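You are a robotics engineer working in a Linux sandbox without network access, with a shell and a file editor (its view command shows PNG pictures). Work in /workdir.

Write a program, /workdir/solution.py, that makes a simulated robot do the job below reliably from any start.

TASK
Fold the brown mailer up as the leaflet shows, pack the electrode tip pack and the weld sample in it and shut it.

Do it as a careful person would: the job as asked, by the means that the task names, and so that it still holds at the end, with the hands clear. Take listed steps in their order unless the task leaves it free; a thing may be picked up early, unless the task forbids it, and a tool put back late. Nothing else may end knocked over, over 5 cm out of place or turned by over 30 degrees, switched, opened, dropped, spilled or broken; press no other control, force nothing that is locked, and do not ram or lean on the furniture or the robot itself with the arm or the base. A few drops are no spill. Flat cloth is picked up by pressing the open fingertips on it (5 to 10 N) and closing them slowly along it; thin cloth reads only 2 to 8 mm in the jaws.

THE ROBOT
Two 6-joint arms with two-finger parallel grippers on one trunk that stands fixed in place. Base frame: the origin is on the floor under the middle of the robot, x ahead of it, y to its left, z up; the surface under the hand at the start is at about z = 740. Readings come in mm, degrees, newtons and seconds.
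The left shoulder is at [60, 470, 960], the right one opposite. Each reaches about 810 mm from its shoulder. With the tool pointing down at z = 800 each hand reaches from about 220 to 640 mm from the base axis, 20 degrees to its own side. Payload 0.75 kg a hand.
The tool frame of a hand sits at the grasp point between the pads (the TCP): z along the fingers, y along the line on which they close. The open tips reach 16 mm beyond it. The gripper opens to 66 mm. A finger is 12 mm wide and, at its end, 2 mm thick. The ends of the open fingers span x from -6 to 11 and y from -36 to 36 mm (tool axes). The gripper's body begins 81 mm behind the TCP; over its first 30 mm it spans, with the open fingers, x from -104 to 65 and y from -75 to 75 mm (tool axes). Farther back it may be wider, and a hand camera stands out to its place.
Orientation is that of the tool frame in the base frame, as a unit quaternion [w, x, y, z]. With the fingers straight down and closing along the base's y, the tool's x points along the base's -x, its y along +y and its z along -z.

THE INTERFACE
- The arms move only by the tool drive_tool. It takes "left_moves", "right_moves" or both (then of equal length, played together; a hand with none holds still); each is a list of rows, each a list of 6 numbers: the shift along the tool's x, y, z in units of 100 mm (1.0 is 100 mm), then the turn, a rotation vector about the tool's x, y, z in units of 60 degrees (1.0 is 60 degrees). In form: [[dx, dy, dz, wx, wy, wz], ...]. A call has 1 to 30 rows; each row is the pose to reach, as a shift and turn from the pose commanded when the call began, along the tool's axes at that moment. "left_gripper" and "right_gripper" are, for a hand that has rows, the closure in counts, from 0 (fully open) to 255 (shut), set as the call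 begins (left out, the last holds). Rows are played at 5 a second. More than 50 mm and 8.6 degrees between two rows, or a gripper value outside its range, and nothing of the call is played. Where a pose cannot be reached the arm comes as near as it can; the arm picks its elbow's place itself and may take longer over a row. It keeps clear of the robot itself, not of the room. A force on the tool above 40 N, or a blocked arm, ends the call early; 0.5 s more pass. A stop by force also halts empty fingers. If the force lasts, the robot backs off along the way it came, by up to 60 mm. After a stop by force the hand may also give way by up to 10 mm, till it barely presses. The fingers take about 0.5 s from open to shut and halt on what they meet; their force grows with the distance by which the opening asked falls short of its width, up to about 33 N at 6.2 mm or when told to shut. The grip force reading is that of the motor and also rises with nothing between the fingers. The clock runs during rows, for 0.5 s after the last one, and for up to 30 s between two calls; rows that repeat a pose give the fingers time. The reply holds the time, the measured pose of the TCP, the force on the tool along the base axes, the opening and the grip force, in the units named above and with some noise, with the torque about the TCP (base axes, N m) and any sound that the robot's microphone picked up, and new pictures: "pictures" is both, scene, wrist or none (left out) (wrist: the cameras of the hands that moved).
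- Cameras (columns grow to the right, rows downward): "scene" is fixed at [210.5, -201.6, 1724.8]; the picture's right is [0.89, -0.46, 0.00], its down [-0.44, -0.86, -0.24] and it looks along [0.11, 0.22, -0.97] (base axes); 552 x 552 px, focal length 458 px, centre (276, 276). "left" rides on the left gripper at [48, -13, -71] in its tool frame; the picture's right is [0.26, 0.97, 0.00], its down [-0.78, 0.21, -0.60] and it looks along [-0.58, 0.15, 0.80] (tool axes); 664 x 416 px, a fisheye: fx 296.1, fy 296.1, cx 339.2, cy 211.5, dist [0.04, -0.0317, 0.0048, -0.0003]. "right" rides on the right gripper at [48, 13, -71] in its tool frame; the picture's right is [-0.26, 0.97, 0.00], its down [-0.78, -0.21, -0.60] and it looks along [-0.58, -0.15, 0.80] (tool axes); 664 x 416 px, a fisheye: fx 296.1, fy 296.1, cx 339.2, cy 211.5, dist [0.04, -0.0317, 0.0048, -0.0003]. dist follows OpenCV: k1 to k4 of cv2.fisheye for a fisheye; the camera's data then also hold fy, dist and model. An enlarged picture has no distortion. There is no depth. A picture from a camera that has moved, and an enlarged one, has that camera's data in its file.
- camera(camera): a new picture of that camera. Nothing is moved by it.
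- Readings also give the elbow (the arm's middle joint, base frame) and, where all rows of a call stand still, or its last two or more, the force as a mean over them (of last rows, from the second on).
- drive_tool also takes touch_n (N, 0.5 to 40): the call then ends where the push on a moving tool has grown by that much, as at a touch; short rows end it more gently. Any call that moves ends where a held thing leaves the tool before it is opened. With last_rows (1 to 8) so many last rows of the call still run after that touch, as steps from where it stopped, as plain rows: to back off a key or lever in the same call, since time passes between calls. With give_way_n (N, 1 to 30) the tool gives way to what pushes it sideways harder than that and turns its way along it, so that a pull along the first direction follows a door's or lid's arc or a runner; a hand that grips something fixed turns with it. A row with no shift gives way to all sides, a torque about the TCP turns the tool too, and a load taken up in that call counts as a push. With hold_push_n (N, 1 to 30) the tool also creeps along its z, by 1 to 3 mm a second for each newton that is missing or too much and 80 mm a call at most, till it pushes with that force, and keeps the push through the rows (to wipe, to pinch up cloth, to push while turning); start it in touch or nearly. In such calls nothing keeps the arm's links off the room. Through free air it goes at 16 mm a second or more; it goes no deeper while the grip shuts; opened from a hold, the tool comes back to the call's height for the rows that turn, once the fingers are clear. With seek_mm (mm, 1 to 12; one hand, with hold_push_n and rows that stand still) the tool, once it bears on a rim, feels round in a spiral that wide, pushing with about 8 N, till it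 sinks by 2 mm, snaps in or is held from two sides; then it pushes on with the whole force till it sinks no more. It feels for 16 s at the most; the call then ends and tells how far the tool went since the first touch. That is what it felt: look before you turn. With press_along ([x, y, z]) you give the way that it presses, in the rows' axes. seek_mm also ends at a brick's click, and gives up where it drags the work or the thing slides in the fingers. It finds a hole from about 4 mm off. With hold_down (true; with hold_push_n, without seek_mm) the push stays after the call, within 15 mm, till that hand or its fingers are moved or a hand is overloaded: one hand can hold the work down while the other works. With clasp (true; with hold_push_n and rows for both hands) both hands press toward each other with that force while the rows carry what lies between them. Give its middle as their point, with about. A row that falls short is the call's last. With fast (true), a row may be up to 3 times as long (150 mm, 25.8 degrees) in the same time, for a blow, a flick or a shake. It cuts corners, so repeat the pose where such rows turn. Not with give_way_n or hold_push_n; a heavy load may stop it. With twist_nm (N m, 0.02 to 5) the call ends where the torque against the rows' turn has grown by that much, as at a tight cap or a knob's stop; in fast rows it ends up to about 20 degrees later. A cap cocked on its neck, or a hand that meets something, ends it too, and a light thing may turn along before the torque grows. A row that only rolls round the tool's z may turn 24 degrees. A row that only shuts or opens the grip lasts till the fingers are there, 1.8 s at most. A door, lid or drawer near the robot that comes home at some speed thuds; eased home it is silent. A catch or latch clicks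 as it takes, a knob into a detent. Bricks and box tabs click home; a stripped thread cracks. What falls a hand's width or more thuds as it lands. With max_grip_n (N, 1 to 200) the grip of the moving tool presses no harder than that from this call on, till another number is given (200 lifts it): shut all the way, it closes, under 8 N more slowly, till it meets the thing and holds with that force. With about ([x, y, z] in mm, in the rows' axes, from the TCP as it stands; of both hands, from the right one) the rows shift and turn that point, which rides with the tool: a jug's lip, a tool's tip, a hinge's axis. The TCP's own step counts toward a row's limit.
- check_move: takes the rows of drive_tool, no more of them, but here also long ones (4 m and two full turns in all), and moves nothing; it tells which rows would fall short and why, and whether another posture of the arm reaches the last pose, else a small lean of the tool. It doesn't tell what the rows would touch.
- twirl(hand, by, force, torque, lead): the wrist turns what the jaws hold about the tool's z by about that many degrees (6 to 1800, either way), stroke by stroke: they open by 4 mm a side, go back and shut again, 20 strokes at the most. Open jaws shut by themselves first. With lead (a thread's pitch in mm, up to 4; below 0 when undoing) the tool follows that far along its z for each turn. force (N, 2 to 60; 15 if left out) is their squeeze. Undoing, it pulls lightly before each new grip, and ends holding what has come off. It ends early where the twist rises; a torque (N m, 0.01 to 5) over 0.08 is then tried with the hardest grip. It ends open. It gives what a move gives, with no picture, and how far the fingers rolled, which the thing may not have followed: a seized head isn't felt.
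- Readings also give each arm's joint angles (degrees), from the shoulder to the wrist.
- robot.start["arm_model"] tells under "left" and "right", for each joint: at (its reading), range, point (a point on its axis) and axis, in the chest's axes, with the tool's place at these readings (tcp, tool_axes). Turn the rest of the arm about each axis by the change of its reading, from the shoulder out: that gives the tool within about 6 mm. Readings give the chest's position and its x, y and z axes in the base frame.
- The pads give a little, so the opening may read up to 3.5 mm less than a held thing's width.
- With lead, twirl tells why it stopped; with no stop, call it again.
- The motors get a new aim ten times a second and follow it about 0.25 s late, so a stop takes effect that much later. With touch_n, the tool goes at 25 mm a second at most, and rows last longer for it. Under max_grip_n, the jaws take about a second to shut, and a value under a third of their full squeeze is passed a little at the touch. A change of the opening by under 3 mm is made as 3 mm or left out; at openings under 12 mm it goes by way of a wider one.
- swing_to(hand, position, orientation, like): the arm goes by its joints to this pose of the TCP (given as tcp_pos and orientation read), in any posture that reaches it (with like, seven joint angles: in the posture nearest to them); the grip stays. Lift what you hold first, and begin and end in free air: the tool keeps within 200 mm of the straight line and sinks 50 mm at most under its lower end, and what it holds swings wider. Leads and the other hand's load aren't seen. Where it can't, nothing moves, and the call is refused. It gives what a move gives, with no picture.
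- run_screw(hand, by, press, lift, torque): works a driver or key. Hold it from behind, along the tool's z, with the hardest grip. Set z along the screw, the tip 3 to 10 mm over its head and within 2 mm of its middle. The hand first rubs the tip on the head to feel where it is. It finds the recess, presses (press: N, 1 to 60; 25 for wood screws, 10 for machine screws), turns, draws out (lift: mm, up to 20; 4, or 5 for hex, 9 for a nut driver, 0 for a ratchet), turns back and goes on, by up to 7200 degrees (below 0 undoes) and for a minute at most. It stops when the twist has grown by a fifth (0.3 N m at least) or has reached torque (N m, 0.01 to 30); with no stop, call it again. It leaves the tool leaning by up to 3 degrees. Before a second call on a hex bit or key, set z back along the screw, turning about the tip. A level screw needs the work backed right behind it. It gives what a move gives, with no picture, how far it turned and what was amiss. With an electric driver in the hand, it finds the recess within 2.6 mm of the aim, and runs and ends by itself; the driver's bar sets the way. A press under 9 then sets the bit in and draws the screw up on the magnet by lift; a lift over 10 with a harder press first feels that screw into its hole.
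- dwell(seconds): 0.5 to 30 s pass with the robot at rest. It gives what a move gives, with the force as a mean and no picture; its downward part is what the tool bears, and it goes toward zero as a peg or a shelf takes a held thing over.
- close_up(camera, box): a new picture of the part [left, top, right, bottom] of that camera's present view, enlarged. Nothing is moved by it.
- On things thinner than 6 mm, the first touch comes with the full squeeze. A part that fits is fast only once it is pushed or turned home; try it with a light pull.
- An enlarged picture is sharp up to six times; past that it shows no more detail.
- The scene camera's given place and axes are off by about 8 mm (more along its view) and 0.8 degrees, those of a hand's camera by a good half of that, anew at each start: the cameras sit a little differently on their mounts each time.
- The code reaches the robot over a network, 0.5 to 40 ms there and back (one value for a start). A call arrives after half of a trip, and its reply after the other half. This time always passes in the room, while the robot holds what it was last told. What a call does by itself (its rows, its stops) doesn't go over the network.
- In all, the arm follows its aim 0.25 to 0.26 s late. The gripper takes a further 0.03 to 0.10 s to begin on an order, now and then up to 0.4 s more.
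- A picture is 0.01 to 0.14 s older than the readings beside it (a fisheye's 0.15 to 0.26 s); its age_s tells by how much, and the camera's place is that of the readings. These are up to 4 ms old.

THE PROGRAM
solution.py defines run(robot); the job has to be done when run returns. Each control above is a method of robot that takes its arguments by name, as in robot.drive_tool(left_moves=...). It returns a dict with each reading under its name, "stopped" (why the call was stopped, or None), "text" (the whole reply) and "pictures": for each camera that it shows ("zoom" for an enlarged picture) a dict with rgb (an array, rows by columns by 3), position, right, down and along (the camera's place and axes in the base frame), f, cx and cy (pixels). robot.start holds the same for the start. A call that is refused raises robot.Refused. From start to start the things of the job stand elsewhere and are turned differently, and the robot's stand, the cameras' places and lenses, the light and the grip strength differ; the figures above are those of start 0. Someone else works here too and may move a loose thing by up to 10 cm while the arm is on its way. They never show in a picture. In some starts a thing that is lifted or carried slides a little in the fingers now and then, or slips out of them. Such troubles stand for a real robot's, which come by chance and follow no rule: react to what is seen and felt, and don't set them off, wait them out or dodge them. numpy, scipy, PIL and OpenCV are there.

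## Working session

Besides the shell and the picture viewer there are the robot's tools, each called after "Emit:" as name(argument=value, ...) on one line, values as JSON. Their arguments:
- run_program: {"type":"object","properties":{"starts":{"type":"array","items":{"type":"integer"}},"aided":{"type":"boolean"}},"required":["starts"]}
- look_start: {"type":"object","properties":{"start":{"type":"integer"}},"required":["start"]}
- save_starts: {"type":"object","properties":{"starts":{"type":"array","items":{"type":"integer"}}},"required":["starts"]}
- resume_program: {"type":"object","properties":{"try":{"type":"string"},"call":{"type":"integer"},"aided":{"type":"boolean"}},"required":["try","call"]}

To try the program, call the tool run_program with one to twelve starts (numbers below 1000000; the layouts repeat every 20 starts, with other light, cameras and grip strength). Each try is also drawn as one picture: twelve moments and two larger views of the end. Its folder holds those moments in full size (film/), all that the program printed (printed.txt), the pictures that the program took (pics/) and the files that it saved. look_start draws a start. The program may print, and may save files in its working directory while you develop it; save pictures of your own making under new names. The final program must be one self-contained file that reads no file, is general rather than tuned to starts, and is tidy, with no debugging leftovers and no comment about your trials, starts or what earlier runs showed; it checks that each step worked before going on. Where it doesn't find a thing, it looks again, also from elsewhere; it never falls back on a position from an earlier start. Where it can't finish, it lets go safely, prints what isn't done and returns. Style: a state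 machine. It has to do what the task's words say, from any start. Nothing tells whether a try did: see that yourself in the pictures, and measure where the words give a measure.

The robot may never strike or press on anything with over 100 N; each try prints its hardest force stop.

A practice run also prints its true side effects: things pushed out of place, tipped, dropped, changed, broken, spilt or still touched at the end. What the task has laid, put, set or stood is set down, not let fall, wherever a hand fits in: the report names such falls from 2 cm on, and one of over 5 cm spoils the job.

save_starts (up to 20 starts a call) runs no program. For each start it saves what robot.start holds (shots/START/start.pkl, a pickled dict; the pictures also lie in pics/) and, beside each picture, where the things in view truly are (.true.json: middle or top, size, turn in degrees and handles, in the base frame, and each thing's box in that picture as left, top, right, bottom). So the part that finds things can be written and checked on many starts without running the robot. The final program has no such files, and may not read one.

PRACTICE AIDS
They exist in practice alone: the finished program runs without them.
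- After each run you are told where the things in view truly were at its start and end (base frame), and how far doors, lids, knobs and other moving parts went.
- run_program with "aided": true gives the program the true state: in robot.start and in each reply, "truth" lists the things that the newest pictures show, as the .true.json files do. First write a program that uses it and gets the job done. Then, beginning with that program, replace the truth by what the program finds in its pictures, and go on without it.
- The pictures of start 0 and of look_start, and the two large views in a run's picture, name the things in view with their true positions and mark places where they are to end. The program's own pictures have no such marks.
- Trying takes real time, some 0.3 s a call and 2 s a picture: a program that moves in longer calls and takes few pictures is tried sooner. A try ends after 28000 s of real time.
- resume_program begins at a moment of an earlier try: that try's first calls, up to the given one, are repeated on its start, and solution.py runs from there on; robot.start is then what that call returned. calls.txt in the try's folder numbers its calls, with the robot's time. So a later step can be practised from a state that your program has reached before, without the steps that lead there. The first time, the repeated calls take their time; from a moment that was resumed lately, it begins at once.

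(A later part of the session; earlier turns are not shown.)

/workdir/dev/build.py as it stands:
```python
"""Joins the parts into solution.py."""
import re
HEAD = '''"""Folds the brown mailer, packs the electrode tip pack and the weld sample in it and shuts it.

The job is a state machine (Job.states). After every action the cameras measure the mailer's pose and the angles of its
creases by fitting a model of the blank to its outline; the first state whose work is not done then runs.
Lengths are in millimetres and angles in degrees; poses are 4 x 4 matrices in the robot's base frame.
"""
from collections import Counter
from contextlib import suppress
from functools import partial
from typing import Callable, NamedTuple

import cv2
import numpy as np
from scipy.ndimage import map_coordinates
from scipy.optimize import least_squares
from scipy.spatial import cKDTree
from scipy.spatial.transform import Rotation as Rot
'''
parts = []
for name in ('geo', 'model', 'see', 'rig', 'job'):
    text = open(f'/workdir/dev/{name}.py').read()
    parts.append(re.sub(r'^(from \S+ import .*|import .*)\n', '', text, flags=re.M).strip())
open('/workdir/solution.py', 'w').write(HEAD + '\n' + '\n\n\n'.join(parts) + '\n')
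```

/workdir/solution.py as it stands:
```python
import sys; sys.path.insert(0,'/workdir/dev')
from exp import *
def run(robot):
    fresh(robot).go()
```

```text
lock the left side wall
see the mailer
fold the left wing
see the mailer
fold the right wing
see the mailer
fold the tuck flap
see the mailer
pack the electrode tip pack
see the mailer
pack the weld sample
see the mailer
shut the lid
see the mailer
done: the mailer is folded, packed and shut
runs:

start 71: the program ran to its end; ended at 867 s after 555 calls; force stops 0; side effects: none; picture: runs/077_start71/film.png
truly, at the start (base frame, mm): brown mailer middle [454.0, -148.0, 741.0], turned -135.0 degrees; electrode tip pack middle [405.0, -434.0, 748.0], turned -163.0 degrees; brown mailer inside top [457.0, -150.0, 743.0], turned -135.0 degrees; weld sample middle [371.0, 121.0, 748.0], turned -140.0 degrees; brown mailer left front ear middle [472.0, -25.0, 741.0], turned to -0.0 degrees (shut 90.0, open 0.0); brown mailer front wall middle [401.0, -94.0, 741.0], turned to 0.0 degrees (shut 90.0, open 0.0); brown mailer right front ear middle [331.0, -166.0, 741.0], turned to -0.0 degrees (shut 90.0, open 0.0); brown mailer left outer wall middle [533.0, -68.0, 741.0], turned to -0.0 degrees (shut 90.0, open 0.0); brown mailer right lid wing middle [494.0, -319.0, 741.0], turned to 0.0 degrees (shut 90.0, open 0.0); brown mailer left wall top middle [556.0, -45.0, 741.0], turned to -0.0 degrees (shut 90.0, open 0.0); brown mailer right back ear middle [436.0, -271.0, 741.0], turned to 0.0 degrees (shut 90.0, open 0.0); brown mailer left inner wall middle [578.0, -23.0, 741.0], turned to -0.0 degrees (shut 90.0, open 0.0); brown mailer right inner wall middle [329.0, -272.0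, 741.0], turned to -0.0 degrees (shut 90.0, open 0.0); brown mailer right wall top middle [352.0, -250.0, 741.0], turned to -0.0 degrees (shut 90.0, open 0.0); brown mailer right outer wall middle [375.0, -227.0, 741.0], turned to -0.0 degrees (shut 90.0, open 0.0); brown mailer left back ear middle [577.0, -129.0, 741.0], turned to 0.0 degrees (shut 90.0, open 0.0)
truly, at the end (base frame, mm): brown mailer left wall top middle [385.0, 79.0, 800.0], turned to 80.8 degrees (shut 90.0, open 0.0); brown mailer right wall top middle [387.0, -81.0, 800.0], turned to 79.7 degrees (shut 90.0, open 0.0); brown mailer left outer wall middle [385.0, 83.0, 771.0], turned to 89.6 degrees (shut 90.0, open 0.0); brown mailer right outer wall middle [387.0, -84.0, 771.0], turned to 89.6 degrees (shut 90.0, open 0.0); brown mailer left inner wall middle [385.0, 76.0, 772.0], turned to 98.4 degrees (shut 90.0, open 0.0); brown mailer right inner wall middle [387.0, -77.0, 773.0], turned to 99.5 degrees (shut 90.0, open 0.0); brown mailer left lid wing middle [387.0, 70.0, 777.0], turned to 94.1 degrees (shut 90.0, open 0.0); brown mailer right lid wing middle [388.0, -72.0, 777.0], turned to 93.6 degrees (shut 90.0, open 0.0); brown mailer lid middle [386.0, -1.0, 797.0], turned to 91.5 degrees (shut 90.0, open 0.0); brown mailer front wall middle [339.0, -1.0, 770.0], turned to 89.2 degrees (shut 90.0, open 0.0); brown mailer tuck flap middle [342.0, -1.0, 770.0], turned to 88.0 degrees (shut 90.0, open 0.0); brown mailer back wall middle [432.0, 0.0, 771.0], turned to 91.2 degrees (shut 90.0, open 0.0)
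truly, parts that move: brown mailer left front ear turns from 90 (shut) to 0 (open) degrees: -0 at the start, -12.9 to 172 on the way, 89.4 at the end; brown mailer front wall turns from 90 (shut) to 0 (open) degrees: 0 at the start, 0 to 141 on the way, 89.2 at the end; brown mailer right front ear turns from 90 (shut) to 0 (open) degrees: -0 at the start, -12.9 to 172 on the way, 89.4 at the end; brown mailer left outer wall turns from 90 (shut) to 0 (open) degrees: -0 at the start, -1.4 to 90.6 on the way, 89.6 at the end; brown mailer right lid wing turns from 90 (shut) to 0 (open) degrees: 0 at the start, 0 to 172 on the way, 93.6 at the end; brown mailer left wall top turns from 90 (shut) to 0 (open) degrees: -0 at the start, -0.2 to 99.2 on the way, 80.8 at the end; brown mailer right back ear turns from 90 (shut) to 0 (open) degrees: 0 at the start, -27.8 to 172 on the way, 89.4 at the end; brown mailer left inner wall turns from 90 (shut) to 0 (open) degrees: -0 at the start, -0 to 110.3 on the way, 98.4 at the end
calibrate the cameras
put the weld sample aside
put the electrode tip pack aside
see the mailer
turn the blank sideways
see the mailer
turn the blank sideways
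see the mailer
raise the front wall
see the mailer
raise the back wall
see the mailer
turn the front to the robot
see the mailer
fold the left ears
see the mailer
fold the right ears
see the mailer
lock the right side wall
see the mailer
lock the left side wall
see the mailer
fold the left wing
see the mailer
fold the right wing
see the mailer
fold the tuck flap
see the mailer
pack the electrode tip pack
see the mailer
pack the weld sample
see the mailer
shut the lid
see the mailer
done: the mailer is folded, packed and shut
runs: turn the blank sideways=2;

start 66: the program ran to its end; ended at 851 s after 537 calls; force stops 0; side effects: none; picture: runs/077_start66/film.png
truly, at the start (base frame, mm): brown mailer middle [439.0, 70.0, 741.0], turned -24.0 degrees; electrode tip pack middle [306.0, -263.0, 748.0], turned -79.0 degrees; brown mailer inside top [441.0, 74.0, 743.0], turned -24.0 degrees; weld sample middle [322.0, 284.0, 748.0], turned -125.0 degrees; brown mailer left wall top middle [307.0, 129.0, 741.0], turned to -0.0 degrees (shut 90.0, open 0.0); brown mailer left outer wall middle [337.0, 116.0, 741.0], turned to -0.0 degrees (shut 90.0, open 0.0); brown mailer left inner wall middle [278.0, 142.0, 741.0], turned to -0.0 degrees (shut 90.0, open 0.0); brown mailer left back ear middle [378.0, 179.0, 741.0], turned to 0.0 degrees (shut 90.0, open 0.0); brown mailer left front ear middle [318.0, 43.0, 741.0], turned to -0.0 degrees (shut 90.0, open 0.0); brown mailer front wall middle [409.0, 2.0, 741.0], turned to 0.0 degrees (shut 90.0, open 0.0); brown mailer left lid wing middle [415.0, 244.0, 741.0], turned to 0.0 degrees (shut 90.0, open 0.0); brown mailer back wall middle [470.0, 140.0, 741.0], turned to -0.0 degrees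 (shut 90.0, open 0.0); brown mailer lid middle [500.0, 207.0, 741.0], turned to -0.0 degrees (shut 90.0, open 0.0); brown mailer right front ear middle [501.0, -38.0, 741.0], turned to -0.0 degrees (shut 90.0, open 0.0); brown mailer tuck flap middle [529.0, 271.0, 741.0], turned to -0.0 degrees (shut 90.0, open 0.0); brown mailer right back ear middle [561.0, 97.0, 741.0], turned to 0.0 degrees (shut 90.0, open 0.0)
truly, at the end (base frame, mm): brown mailer middle [384.0, 5.0, 741.0], turned -90.0 degrees; brown mailer left wall top middle [384.0, 85.0, 800.0], turned to 81.5 degrees (shut 90.0, open 0.0); brown mailer left outer wall middle [384.0, 89.0, 771.0], turned to 89.6 degrees (shut 90.0, open 0.0); brown mailer right wall top middle [385.0, -75.0, 800.0], turned to 79.7 degrees (shut 90.0, open 0.0); brown mailer left inner wall middle [384.0, 82.0, 772.0], turned to 97.7 degrees (shut 90.0, open 0.0); brown mailer left lid wing middle [386.0, 76.0, 777.0], turned to 93.4 degrees (shut 90.0, open 0.0); brown mailer right outer wall middle [385.0, -78.0, 771.0], turned to 89.6 degrees (shut 90.0, open 0.0); brown mailer right inner wall middle [385.0, -71.0, 773.0], turned to 99.4 degrees (shut 90.0, open 0.0); brown mailer right lid wing middle [386.0, -66.0, 777.0], turned to 93.8 degrees (shut 90.0, open 0.0); brown mailer lid middle [385.0, 5.0, 797.0], turned to 91.5 degrees (shut 90.0, open 0.0); brown mailer tuck flap middle [341.0, 5.0, 770.0], turned to 88.0 degrees (shut 90.0, open 0.0); brown mailer front wall middle [338.0, 5.0, 770.0], turned to 89.2 degrees (shut 90.0, open 0.0); brown mailer back wall middle [430.0, 5.0, 771.0], turned to 91.2 degrees (shut 90.0, open 0.0)
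truly, parts that move: brown mailer left wall top turns from 90 (shut) to 0 (open) degrees: -0 at the start, -1.3 to 99.2 on the way, 81.5 at the end; brown mailer left outer wall turns from 90 (shut) to 0 (open) degrees: -0 at the start, -0 to 90.6 on the way, 89.6 at the end; brown mailer left inner wall turns from 90 (shut) to 0 (open) degrees: -0 at the start, -0.4 to 110.2 on the way, 97.7 at the end; brown mailer left back ear turns from 90 (shut) to 0 (open) degrees: 0 at the start, -31.9 to 172 on the way, 89.4 at the end; brown mailer left front ear turns from 90 (shut) to 0 (open) degrees: -0 at the start, -9.9 to 172 on the way, 89.4 at the end; brown mailer front wall turns from 90 (shut) to 0 (open) degrees: 0 at the start, 0 to 139.6 on the way, 89.2 at the end; brown mailer left lid wing turns from 90 (shut) to 0 (open) degrees: 0 at the start, 0 to 172 on the way, 93.4 at the end; brown mailer back wall turns from 90 (shut) to 0 (open) degrees: -0 at the start, -0 to 149.2 on the way, 91.2 at the end
calibrate the cameras
put the weld sample aside
put the electrode tip pack aside
see the mailer
turn the blank sideways
see the mailer
raise the front wall
see the mailer
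raise the back wall
see the mailer
turn the front to the robot
see the mailer
fold the left ears
see the mailer
fold the right ears
see the mailer
lock the right side wall
see the mailer
lock the left side wall
see the mailer
fold the left wing
see the mailer
fold the right wing
see the mailer
fold the tuck flap
see the mailer
pack the electrode tip pack
see the mailer
pack the weld sample
see the mailer
shut the lid
see the mailer
done: the mailer is folded, packed and shut
runs:
```

```bash
cd /workdir && python3 dev/build.py && wc -l solution.py && python3 -m py_compile solution.py && grep -n "WALL\b\|def turned\|def search_rim" solution.py | head; grep -n "#" solution.py | head -80
```

```text
1452 solution.py
107:def turned(T, yaw):
133:WALL = 61.0
402:def search_rim(views, M):
404:    return search_oblong(lambda P: ~np.any([view.at(view.table | view.brown, P) for view in views], axis=0), raised(M, WALL), 110)
408:    return item[2, 3] > TABLE + WALL / 2
19:# ---------------------------------------------------------------- geometry
130:# ---------------------------------------------------------------- the mailer
179:# ---------------------------------------------------------------- seeing
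181:# How far a camera may lie from its calibrated pose: degrees about its axes, then millimetres along them.
465:# ---------------------------------------------------------------- arms
755:# ---------------------------------------------------------------- the job
763:# For each kind of flap: the side it is swept from, its crease, and the finger's heights and leans before and after.
764:# The finger climbs on a back ear, or the back wall would tip forward and jam the ear on the floor.
767:# The sample is gripped by its ridge, or by its flanges if it lies upside down.
770:# The front and the top of the robot's plate, and points on a shut hand's hull.
775:# Distances and tilts from which a hand's camera looks: like the working postures for calibrating, from above otherwise.
780:# Places on the flat blank where a fingertip may press to slide it.
1063:    # ------------------------------------------------------------ getting ready
1144:    # ------------------------------------------------------------ folding
1368:    # ------------------------------------------------------------ packing and shutting
1375:            # A dropped item may lean on the side wall; it lies down when the mailer is drawn away.
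```

```bash
cd /workdir && grep "lag right\|filled" runs/077_start*/log.txt | head -60; ls
```

```text
runs/077_start52/log.txt:   filled 0.0
runs/077_start52/log.txt:   filled 0.2
runs/077_start52/log.txt:   filled 0.38
runs/077_start52/log.txt:   filled 0.45
runs/077_start52/log.txt:   lag right [ 1.3 -1.3]
runs/077_start54/log.txt:   filled 0.0
runs/077_start54/log.txt:   filled 0.21
runs/077_start54/log.txt:   filled 0.41
runs/077_start54/log.txt:   filled 0.48
runs/077_start54/log.txt:   lag right [ 0.9 -1.5]
runs/077_start55/log.txt:   filled 0.0
runs/077_start55/log.txt:   filled 0.21
runs/077_start55/log.txt:   filled 0.39
runs/077_start55/log.txt:   filled 0.47
runs/077_start55/log.txt:   lag right [ 0.5 -0.8]
runs/077_start56/log.txt:   filled 0.0
runs/077_start56/log.txt:   filled 0.21
runs/077_start56/log.txt:   filled 0.4
runs/077_start56/log.txt:   filled 0.46
runs/077_start56/log.txt:   lag right [ 1.2 -1.2]
runs/077_start57/log.txt:   filled 0.0
runs/077_start57/log.txt:   filled 0.21
runs/077_start57/log.txt:   filled 0.43
runs/077_start57/log.txt:   filled 0.44
runs/077_start57/log.txt:   lag right [ 0.3 -0.3]
runs/077_start58/log.txt:   filled 0.0
runs/077_start58/log.txt:   filled 0.2
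runs/077_start58/log.txt:   filled 0.39
runs/077_start58/log.txt:   filled 0.45
runs/077_start58/log.txt:   lag right [ 1.  -0.8]
runs/077_start59/log.txt:   filled 0.0
runs/077_start59/log.txt:   filled 0.23
runs/077_start59/log.txt:   filled 0.42
runs/077_start59/log.txt:   filled 0.42
runs/077_start59/log.txt:   lag right [ 1.3 -0.9]
runs/077_start65/log.txt:   filled 0.0
runs/077_start65/log.txt:   filled 0.22
runs/077_start65/log.txt:   filled 0.42
runs/077_start65/log.txt:   filled 0.46
runs/077_start65/log.txt:   lag right [ 1.6 -1.6]
runs/077_start66/log.txt:   filled 0.0
runs/077_start66/log.txt:   filled 0.21
runs/077_start66/log.txt:   filled 0.43
runs/077_start66/log.txt:   filled 0.45
runs/077_start66/log.txt:   lag right [ 1.9 -1.9]
runs/077_start70/log.txt:   filled 0.0
runs/077_start70/log.txt:   filled 0.23
runs/077_start70/log.txt:   filled 0.44
runs/077_start70/log.txt:   filled 0.46
runs/077_start70/log.txt:   lag right [0.3 0. ]
runs/077_start71/log.txt:   filled 0.0
runs/077_start71/log.txt:   filled 0.22
runs/077_start71/log.txt:   filled 0.44
runs/077_start71/log.txt:   filled 0.48
runs/077_start71/log.txt:   lag right [ 0.3 -1.4]
runs/077_start73/log.txt:   filled 0.0
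runs/077_start73/log.txt:   filled 0.21
runs/077_start73/log.txt:   filled 0.41
runs/077_start73/log.txt:   filled 0.46
runs/077_start73/log.txt:   lag right [ 1.5 -1. ]
__pycache__
dev
old
pics
runs
shots
solution.py
solution_v1.py
solution_v2.py
start0
view
```

```bash
cd /workdir && cp solution.py solution_v3.py && sed -n 1,470p solution.py
```

```text
"""Folds the brown mailer, packs the electrode tip pack and the weld sample in it and shuts it.

The job is a state machine (Job.states). After every action the cameras measure the mailer's pose and the angles of its
creases by fitting a model of the blank to its outline; the first state whose work is not done then runs.
Lengths are in millimetres and angles in degrees; poses are 4 x 4 matrices in the robot's base frame.
"""
from collections import Counter
from contextlib import suppress
from functools import partial
from typing import Callable, NamedTuple

import cv2
import numpy as np
from scipy.ndimage import map_coordinates
from scipy.optimize import least_squares
from scipy.spatial import cKDTree
from scipy.spatial.transform import Rotation as Rot

# ---------------------------------------------------------------- geometry

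TABLE = 740.0


def unit(v):
    v = np.asarray(v, float)
    return v / np.linalg.norm(v)


def rot(axis, degrees):
    x, y, z = unit(axis)
    K = np.array([[0, -z, y], [z, 0, -x], [-y, x, 0]])
    a = np.radians(degrees)
    return np.eye(3) + np.sin(a) * K + (1 - np.cos(a)) * K @ K


def pose(R=None, p=(0, 0, 0)):
    T = np.eye(4)
    if R is not None:
        T[:3, :3] = R
    T[:3, 3] = p
    return T


def inv(T):
    return pose(T[:3, :3].T, -T[:3, :3].T @ T[:3, 3])


def apply(T, P):
    return np.asarray(P, float) @ T[:3, :3].T + T[:3, 3]


def turn_about(point, axis, degrees):
    R = rot(axis, degrees)
    return pose(R, np.asarray(point, float) - R @ point)


def rotvec(R):
    return Rot.from_matrix(R).as_rotvec(degrees=True)


def from_rotvec(v):
    return Rot.from_rotvec(v, degrees=True).as_matrix()


def nudge(x):
    """The small motion with the rotation vector x[:3] and the shift x[3:]."""
    return pose(from_rotvec(x[:3]), x[3:])


def blend(A, B, s):
    R = A[:3, :3] @ from_rotvec(s * rotvec(A[:3, :3].T @ B[:3, :3]))
    return pose(R, A[:3, 3] + s * (B[:3, 3] - A[:3, 3]))


def between(A, B, n):
    """The n evenly spaced poses that lead from A to B."""
    return [blend(A, B, i / n) for i in range(1, n + 1)]


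def gap(A, B):
    """The distance and the angle between two poses."""
    return np.linalg.norm(A[:3, 3] - B[:3, 3]), np.linalg.norm(rotvec(A[:3, :3].T @ B[:3, :3]))


def near(A, B, mm, degrees):
    return bool(np.all(np.array(gap(A, B)) < [mm, degrees]))


def count(A, B, mm, degrees):
    """How many steps of at most this size lead from A to B."""
    return max(1, int(np.ceil(max(np.array(gap(A, B)) / [mm, degrees]) - 1e-3)))


def yaw_of(T):
    return np.degrees(np.arctan2(T[1, 0], T[0, 0]))


def wrap(angle, period=360):
    return (angle + period / 2) % period - period / 2


def flat(x, y, yaw, z=TABLE):
    """The pose of a thing that lies on the table."""
    return pose(rot([0, 0, 1], yaw), [x, y, z])


def turned(T, yaw):
    return flat(*T[:2, 3], yaw, T[2, 3])


def raised(T, by):
    return pose(None, [0, 0, by]) @ T


def backed(T, by):
    return T @ pose(None, [0, 0, -by])


def polar(v, z, r, angle, behind=0.0):
    """The point at r from a crease (v, z) on a flap folded by angle from pointing outward, and behind its middle plane."""
    a = np.radians(angle)
    return v + r * np.cos(a) + behind * np.sin(a), z + r * np.sin(a) - behind * np.cos(a)


def ramp(x, *knots):
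    """The value at x of the broken line through knots, which are given as x0, y0, x1, y1, ..."""
    return float(np.interp(x, knots[0::2], knots[1::2]))


# ---------------------------------------------------------------- the mailer

CARD = 2.6
WALL = 61.0
HINGE_RANGES = {'base': (0, 35), 'front': (0, 130), 'back': (0, 130), 'lid': (-70, 95), 'outer': (0, 95)}


def blank():
    """The panels of the flat blank, each as its parent, a point on its crease, the crease's axis and its outline.

    The origin is the middle of the base, and y points to the lid. The base itself may tilt about the back crease.
    """
    across = lambda half: half + [(-x, y) for x, y in reversed(half) if x]
    along = lambda half: half + [(x, -y) for x, y in reversed(half)]
    front = [(0, -93.3), (5.5, -94.8), (9.5, -98.8), (11, -104.3), (80.6, -104.3), (80.6, -46.5)]
    tuck = [(67.8, 194.1), (67.8, 223.5), (66.2, 232), (61.5, 239), (54.2, 243.6), (45.8, 245.2)]
    ear = [(80, 49.6), (118.6, 49.6), (122.6, 53.6), (122.6, 86.6), (97.6, 101.4), (80, 102.8)]
    wing = [(72, 107), (80.5, 108), (88.5, 111), (97, 116.3), (105, 123.6), (113, 133.4), (121.2, 145),
            (121.2, 170.2), (72, 187.2)]
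    panels = {
        'base': (None, (0, 46.5), (-1, 0), across([(83.2, -46.5), (83.2, 46.5)])),
        'front': ('base', (0, -46.5), (-1, 0), across(front)),
        'back': ('base', (0, 46.5), (1, 0), across([(80.6, 46.5), (80.6, 104.7)])),
        'lid': ('back', (0, 104.5), (1, 0), across([(73, 104.5), (73, 194.3)])),
        'tuck': ('lid', (0, 194.1), (1, 0), across(tuck)),
    }
    for tag, s in (('R', 1), ('L', -1)):
        for name, parent, crease, outline in (
                ('fear', 'front', 79.9, [(x, -y) for x, y in ear]),
                ('bear', 'back', 79.9, ear),
                ('wing', 'lid', 72, wing),
                ('outer', 'base', 83.2, along([(83.2, 46.6), (89, 47.9), (142.2, 47.9)])),
                ('top', 'outer' + tag, 141.3, along([(141.3, 43.9), (148.1, 43.6)])),
                ('inner', 'top' + tag, 148.1, along([(148.1, 43.6), (204.6, 40.8), (204.6, 9.6), (207.6, 8)]))):
            panels[name + tag] = (parent, (s * crease, 0), (0, -s), [(s * x, y) for x, y in outline])
    return panels


PANELS = blank()


def panel_frames(shape):
    """The motion of each panel from its place in the flat blank; a shape gives the angle of every crease."""
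    frames = {}
    for name, (parent, at, axis, _) in PANELS.items():
        frames[name] = frames.get(parent, np.eye(4)) @ turn_about((*at, CARD / 2), (*axis, 0), shape.get(name, 0))
    return frames


# ---------------------------------------------------------------- seeing

# How far a camera may lie from its calibrated pose: degrees about its axes, then millimetres along them.
HAND_SLACK = np.repeat([0.3, 1.0], 3)
SCENE_SLACK = np.repeat([0.03, 0.3], 3)


def camera_pose(picture):
    axes = np.array([picture['right'], picture['down'], picture['along']]).T
    return pose(Rot.from_matrix(axes).as_matrix(), picture['position'])


class View:
    """A picture, its lens, the camera's pose, and which of its pixels show card or bare table."""

    def __init__(self, picture, T, slack):
        self.rgb, self.T, self.slack = picture['rgb'], T, slack
        self.f = np.array([picture['f'], picture.get('fy', picture['f'])])
        self.c = np.array([picture['cx'], picture['cy']]) - 0.5
        self.k = picture['dist'] if picture.get('model') == 'fisheye' else None
        red, green, blue = cv2.split(cv2.GaussianBlur(self.rgb.astype('f4'), (0, 0), 0.8))
        self.warm = red - blue
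        tint = self.warm / (red + blue + 10)
        bluish = (tint < -0.12) & (blue > 60)
        cast, level = (np.median(tint[bluish]) + 0.23, np.median(blue[bluish])) if bluish.sum() > 500 else (0, 150)
        self.tint = tint - np.clip(cast, -0.07, 0.07)
        self.card, self.table = self.tint > 0.13, (self.tint < -0.14) & (blue > 0.3 * level)
        self.evidence = self.card - 1.5 * self.table
        redness = (red - 2 * green + blue) / (red + blue + 10)
        self.brown = self.card & (redness < np.sum(redness * self.card) / (self.card.sum() + 1) + 0.035)

    def project(self, P, T=None):
        Q = apply(inv(self.T if T is None else T), P)
        if self.k is None:
            return Q[..., :2] / np.maximum(Q[..., 2:], 1) * self.f + self.c
        r = np.hypot(Q[..., 0], Q[..., 1]) + 1e-9
        t = np.minimum(np.arctan2(r, Q[..., 2]), 1.6)
        return Q[..., :2] * (t * np.polyval([*self.k[::-1], 1], t * t) / r)[..., None] * self.f + self.c

    def at(self, layer, P):
        return sample(layer, self.project(P))

    def silhouette(self, P, scale, T=None):
        """The mask, enlarged by scale, that the mailer covers when the points of its rims lie at P."""
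        mask = np.zeros(np.round(np.array(self.card.shape) * scale).astype(int), np.uint8)
        corners = np.round(((self.project(P, T) + 0.5) * scale - 0.5) * 8).astype(np.int32)
        for loop in np.split(corners, RIM_LOOPS):
            cv2.fillPoly(mask, [loop], 1, shift=3)
        return mask

    def edges(self, P, along, T, reach):
        """For rim points on the silhouette: their indices, and the normal and place of the nearest step from card to table."""
        mask, uv = self.silhouette(P, 3, T), self.project(P, T)
        normal = (self.project(P + along, T) - uv)[:, ::-1] * [1, -1]
        normal /= np.linalg.norm(normal, axis=1, keepdims=True) + 1e-9
        free = [~np.any([sample(mask, (uv + side * d * normal) * 3 + 1) for d in (0.7, 2, 4, 7)], axis=0) for side in (1, -1)]
        index = np.flatnonzero((free[0] != free[1]) & RIM_STRAIGHT)
        uv, normal = uv[index], normal[index] * np.where(free[0][index], 1, -1)[:, None]
        s = np.arange(-reach - 4, reach + 4.1, 0.5)
        line = uv[:, None] + normal[:, None] * s[:, None]
        warm = sample(self.warm, line, order=1)
        step = warm[:, 6:-10] - warm[:, 10:-6]
        strength = step * sample(self.card, line[:, :-16]) * sample(self.table, line[:, 16:]) * np.exp(-(s[8:-8] / reach) ** 2 / 2)
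        best = np.clip(strength.argmax(1), 1, step.shape[1] - 2)
        a, b, c = (step[np.arange(len(best)), best + i] for i in (-1, 0, 1))
        shift = s[8:-8][best] + 0.5 * np.clip((a - c) / np.minimum(2 * (a - 2 * b + c), -1e-3), -1, 1)
        found = strength.max(1) > 6
        return index[found], normal[found], (uv + normal * shift[:, None])[found]


def sample(layer, uv, order=0):
    layer = layer.view(np.uint8) if layer.dtype == bool else layer
    return map_coordinates(layer, [uv[..., 1], uv[..., 0]], order=order)


def rims():
    """Points round both faces of every panel: place, direction, panel, whether it is no corner, and where the loops end."""
    rows, ends = [], []
    for i, (*_, outline) in enumerate(PANELS.values()):
        outline = np.array(outline, float)
        for z in (0, CARD):
            for a, b in zip(outline, np.roll(outline, -1, 0)):
                n = max(2, int(np.linalg.norm(b - a) / 4))
                rows += [(*(a + (b - a) * k / n), z, *unit(b - a), 0, i, k > 0) for k in range(n)]
            ends.append(len(rows))
    rows = np.array(rows)
    return rows[:, :3], rows[:, 3:6], rows[:, 6].astype(int), rows[:, 7] > 0, ends[:-1]


RIM, RIM_ALONG, RIM_PANEL, RIM_STRAIGHT, RIM_LOOPS = rims()


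def shrunk(by):
    """The rim points, drawn in toward the middles of their panels."""
    middles = np.array([[*np.mean(outline, axis=0), 0] for *_, outline in PANELS.values()])
    return RIM + by * (middles[RIM_PANEL] - RIM)


def rim_points(M, shape, points=RIM):
    frames = (M @ np.array(list(panel_frames(shape).values())))[RIM_PANEL]
    return np.einsum('nij,nj->ni', frames[:, :3, :3], points) + frames[:, :3, 3]


def refine(views, M, shape, hinges, reaches=(20, 12, 7, 4, 3), free_camera=False):
    """Fits the mailer's silhouette to the card's edges, by its pose and the hinges, each with its doubt, or by the camera's pose.

    Returns the pose, the shape, the cameras' poses, the number of edge points that agree and the fit's information matrix.
    """
    n = 3 + len(hinges)
    spread = np.concatenate([[40, 40, 15], list(hinges.values()), *(view.slack for view in views)])
    if free_camera:
        spread = np.repeat([1e-3, 6, 30], 3)

    def unpack(x):
        return (M @ flat(*x[:3], 0), shape | {name: shape.get(name, 0) + d for name, d in zip(hinges, x[3:])},
                [view.T @ nudge(d) for view, d in zip(views, x[n:].reshape(-1, 6))])

    def misses(x, found):
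        place, folds, cameras = unpack(x)
        P = rim_points(place, folds)
        return np.concatenate([((view.project(P[index], T) - target) * normal).sum(1)
                               for view, T, (index, normal, target) in zip(views, cameras, found)])

    x = np.zeros(len(spread))
    for reach in reaches:
        place, folds, cameras = unpack(x)
        P = rim_points(place, folds)
        along = rim_points(place, folds, RIM + RIM_ALONG) - P
        found = [view.edges(P, along, T, reach) for view, T in zip(views, cameras)]
        r = misses(x, found)
        J = np.column_stack([misses(x + 0.01 * e, found) - r for e in np.eye(len(x))]) / 0.01
        d = np.zeros(len(x))
        for _ in range(8):
            w = 0.4 / (1 + ((r + J @ d) / max(0.8, reach / 4)) ** 2) / max(1, reach / 4) ** 2
            H = J.T @ (J * w[:, None]) + np.diag(spread ** -2.0)
            d = -np.linalg.solve(H, J.T @ (w * r) + x / spread ** 2)
        x += d
    return *unpack(x), int((np.abs(r + J @ d) < 1.5).sum()), H


def search(paint, points, weights, around, reach, turns, cell):
    """The pose near a guess at which weighted points gather the most of the evidence that paint gives for places in the room."""
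    n = int(reach / cell)
    m = n + int(np.hypot(*points[:, :2].T).max() / cell) + 2
    grid = np.moveaxis(np.mgrid[-m:m + 1, -m:m + 1, :1], 0, -1)[:, :, 0] * cell + around[:3, 3]
    maps = {z: paint(grid + [0, 0, z]).astype('f4') for z in set(points[:, 2])}
    best = (-np.inf, around)
    for yaw in yaw_of(around) + np.array(turns):
        cells = np.round(points @ rot([0, 0, 1], yaw).T / cell).astype(int) + m - n
        score = sum(w * maps[z][i:i + 2 * n + 1, j:j + 2 * n + 1] for w, z, (i, j, _) in zip(weights.tolist(), points[:, 2], cells))
        score = cv2.blur(score, (3, 3))
        if score.max() > best[0]:
            i, j = np.unravel_index(score.argmax(), score.shape)
            best = (score.max(), pose(rot([0, 0, 1], yaw), grid[m - n + i, m - n + j]))
    return best


def search_mailer(views, around, shape, reach, turns):
    points = rim_points(np.eye(4), shape, shrunk(0.15))[::7]
    points[:, 2] = np.round(points[:, 2] / 14) * 14
    paint = lambda P: sum(view.at(view.evidence, P) for view in views)
    return search(paint, points, np.full(len(points), 1 / len(points)), around, reach, turns, 5)[1]


def overlap(views, M, shape):
    """How much card, less bare table, the mailer's silhouette covers; and the worst share of bare table in it."""
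    P, gain, bare = rim_points(M, shape), 0.0, 0.0
    for view in views:
        mask = view.silhouette(P, 1).view(bool)
        card, table = view.card[mask].sum(), view.table[mask].sum()
        gain += card - 1.5 * table - 0.1 * mask.sum()
        bare = max(bare, table / (card + table + 2000))
    return gain, bare


def card_points(M, shape):
    return np.vstack([rim_points(M, shape, shrunk(by))[::2] for by in (0, 0.25, 0.5, 0.75)])


def fit_mailer(views, M, shapes, doubtful, reach=120):
    """The pose and shape that explain the views best, from guessed shapes whose doubtful hinges may stand anyhow; or None.

    The wider the search, the more bare table may show within the silhouette.
    """
    fits = []
    for guess in shapes:
        found = search_mailer(views, M, guess, reach, range(-reach // 4, reach // 4 + 1, 5))
        for place in [M] if near(found, M, 12, 6) else [M, found]:
            loose = {name: 3 for name, F in panel_frames(guess).items() if F[2, 2] < 0.999} | dict.fromkeys(doubtful, 8)
            place, shape = refine(views, place, guess, loose, reaches=(20, 12, 7))[:2]
            for name in doubtful:
                low, high = HINGE_RANGES.get(name.rstrip('LR'), (-30, 125))
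                merit = lambda angle: overlap(views, place, shape | {name: angle})[0] - 1.5 * abs(angle - guess.get(name, 0))
                shape[name] = max([shape[name], *range(low, high + 1, 5)], key=merit)
            place, shape, _, agree, _ = refine(views, place, shape, loose, reaches=(10, 6, 4, 3))
            gain, bare = overlap(views, place, shape)
            if agree > 60 and bare < reach / 2000:
                fits.append((gain - 1.5 * sum(abs(shape[name] - guess[name]) for name in doubtful), place, shape))
    return max(fits, key=lambda fit: fit[0])[1:] if fits else None


def search_oblong(covered, around, reach, size=(95, 49)):
    """The fit and the pose near a guess of an item's oblong, which is covered inside and clear all round."""
    x, y = np.mgrid[-57.5:58:5, -35:36:5].reshape(2, -1)
    beyond = np.maximum(np.abs(x) - size[0] / 2, np.abs(y) - size[1] / 2)
    inside, outside = beyond < -2, beyond > 3
    points = np.c_[x, y, np.full(len(x), 4)][inside | outside]
    weights = (inside / inside.sum() - outside / outside.sum())[inside | outside]
    rough = search(covered, points, weights, around, reach, range(0, 180, 8), 4)[1]
    return search(covered, points, weights, rough, 10, range(-8, 9), 1.25)


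def search_item(views, around, reach, taken):
    """Looks for an item on the table: no view shows bare table there, and the place is not among those taken."""
    tree = cKDTree(taken[:, :2])

    def covered(P):
        free = np.any([view.at(view.table, P) for view in views], axis=0)
        return ~free & (tree.query(P[..., :2], distance_upper_bound=9)[0] > 9)

    return search_oblong(covered, around, reach)


def search_rim(views, M):
    """Looks for an item on top of the mailer's walls: no view shows table or brown card there."""
    return search_oblong(lambda P: ~np.any([view.at(view.table | view.brown, P) for view in views], axis=0), raised(M, WALL), 110)


def on_rim(item):
    return item[2, 3] > TABLE + WALL / 2


def item_points(item):
    return apply(item, np.mgrid[-50:51:5, -25:26:5, :1].reshape(3, -1).T)


def orange_share(views, item):
    P = apply(item, np.mgrid[-40:41:4, -20:21:2, 16:17].reshape(3, -1).T)
    return max(np.mean(view.at(view.tint, P) > 0.33) for view in views)


def filled_share(views, M):
    """How much of the open mailer's floor is covered: no view shows the colour of card there."""
    P = apply(M, np.mgrid[-66:67:3, -39:40:3, 16:17].reshape(3, -1).T)
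    return np.all([view.at(view.tint, P) < 0.1 for view in views], axis=0).mean()


class Calibration:
    """Finds the arms' joint offsets and the cameras' true places from their pictures of the flat blank."""

    SPREAD = np.r_[60, 60, 20, [0.8] * 3, 8, 8, 14, ([1, 1, 1, 2.5, 2.5, 2.5] + [0.45] * 3 + [4.5, 4.5, 8]) * 2]

    def __init__(self, rig, M):
        self.rig, self.guess, self.M = rig, M, M
        self.scene, self.mounts = rig.scene, {h: arm.mount for h, arm in rig.arm.items()}
        self.offsets = {h: arm.offset for h, arm in rig.arm.items()}
        self.x, self.sightings = np.zeros(len(self.SPREAD)), []

    def unpack(self, x):
        arms = {h: (self.offsets[h] + d[:6], self.mounts[h] @ nudge(d[6:])) for h, d in zip(self.mounts, x[9:].reshape(2, 12))}
        return self.guess @ flat(*x[:3], 0), self.scene @ nudge(x[3:9]), arms

    def misses(self, x):
        M, scene, arms = self.unpack(x)
        out = [x / self.SPREAD]
        for h, q, seen, weight in self.sightings:
            D = inv(M @ seen) @ (self.rig.arm[h].kin.fk(q + arms[h][0]) @ arms[h][1] if h else scene)
            out.append(weight @ np.r_[rotvec(D[:3, :3]), D[:3, 3]])
        return np.concatenate(out)

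    def add(self, view, h=None):
        """Takes in a picture by a hand's camera or by the scene camera; tells whether it showed the blank well."""
        M = search_mailer([view], self.M, {}, 50, range(-9, 10, 3))
        _, _, (T,), agree, H = refine([view], M, {}, {}, reaches=(25, 15, 10, 6, 4, 3, 3), free_camera=True)
        view.T = T
        if agree < 60 or overlap([view], M, {})[1] > 0.04:
            return False
        weight = np.linalg.cholesky(np.linalg.inv(np.linalg.inv(H[3:, 3:]) + np.diag(view.slack ** 2))).T
        self.sightings.append((h, h and self.rig.arm[h].q.copy(), inv(M) @ T, weight))
        self.x = least_squares(self.misses, self.x, x_scale=self.SPREAD, loss='soft_l1', f_scale=2, ftol=1e-5).x
        self.M, self.rig.scene, arms = self.unpack(self.x)
        for side, arm in self.rig.arm.items():
            arm.offset, arm.mount = arms[side]
        return True


# ---------------------------------------------------------------- arms

SIDES = {'left': 1, 'right': -1}
TIP = 16.0
OPEN = 66.0
```

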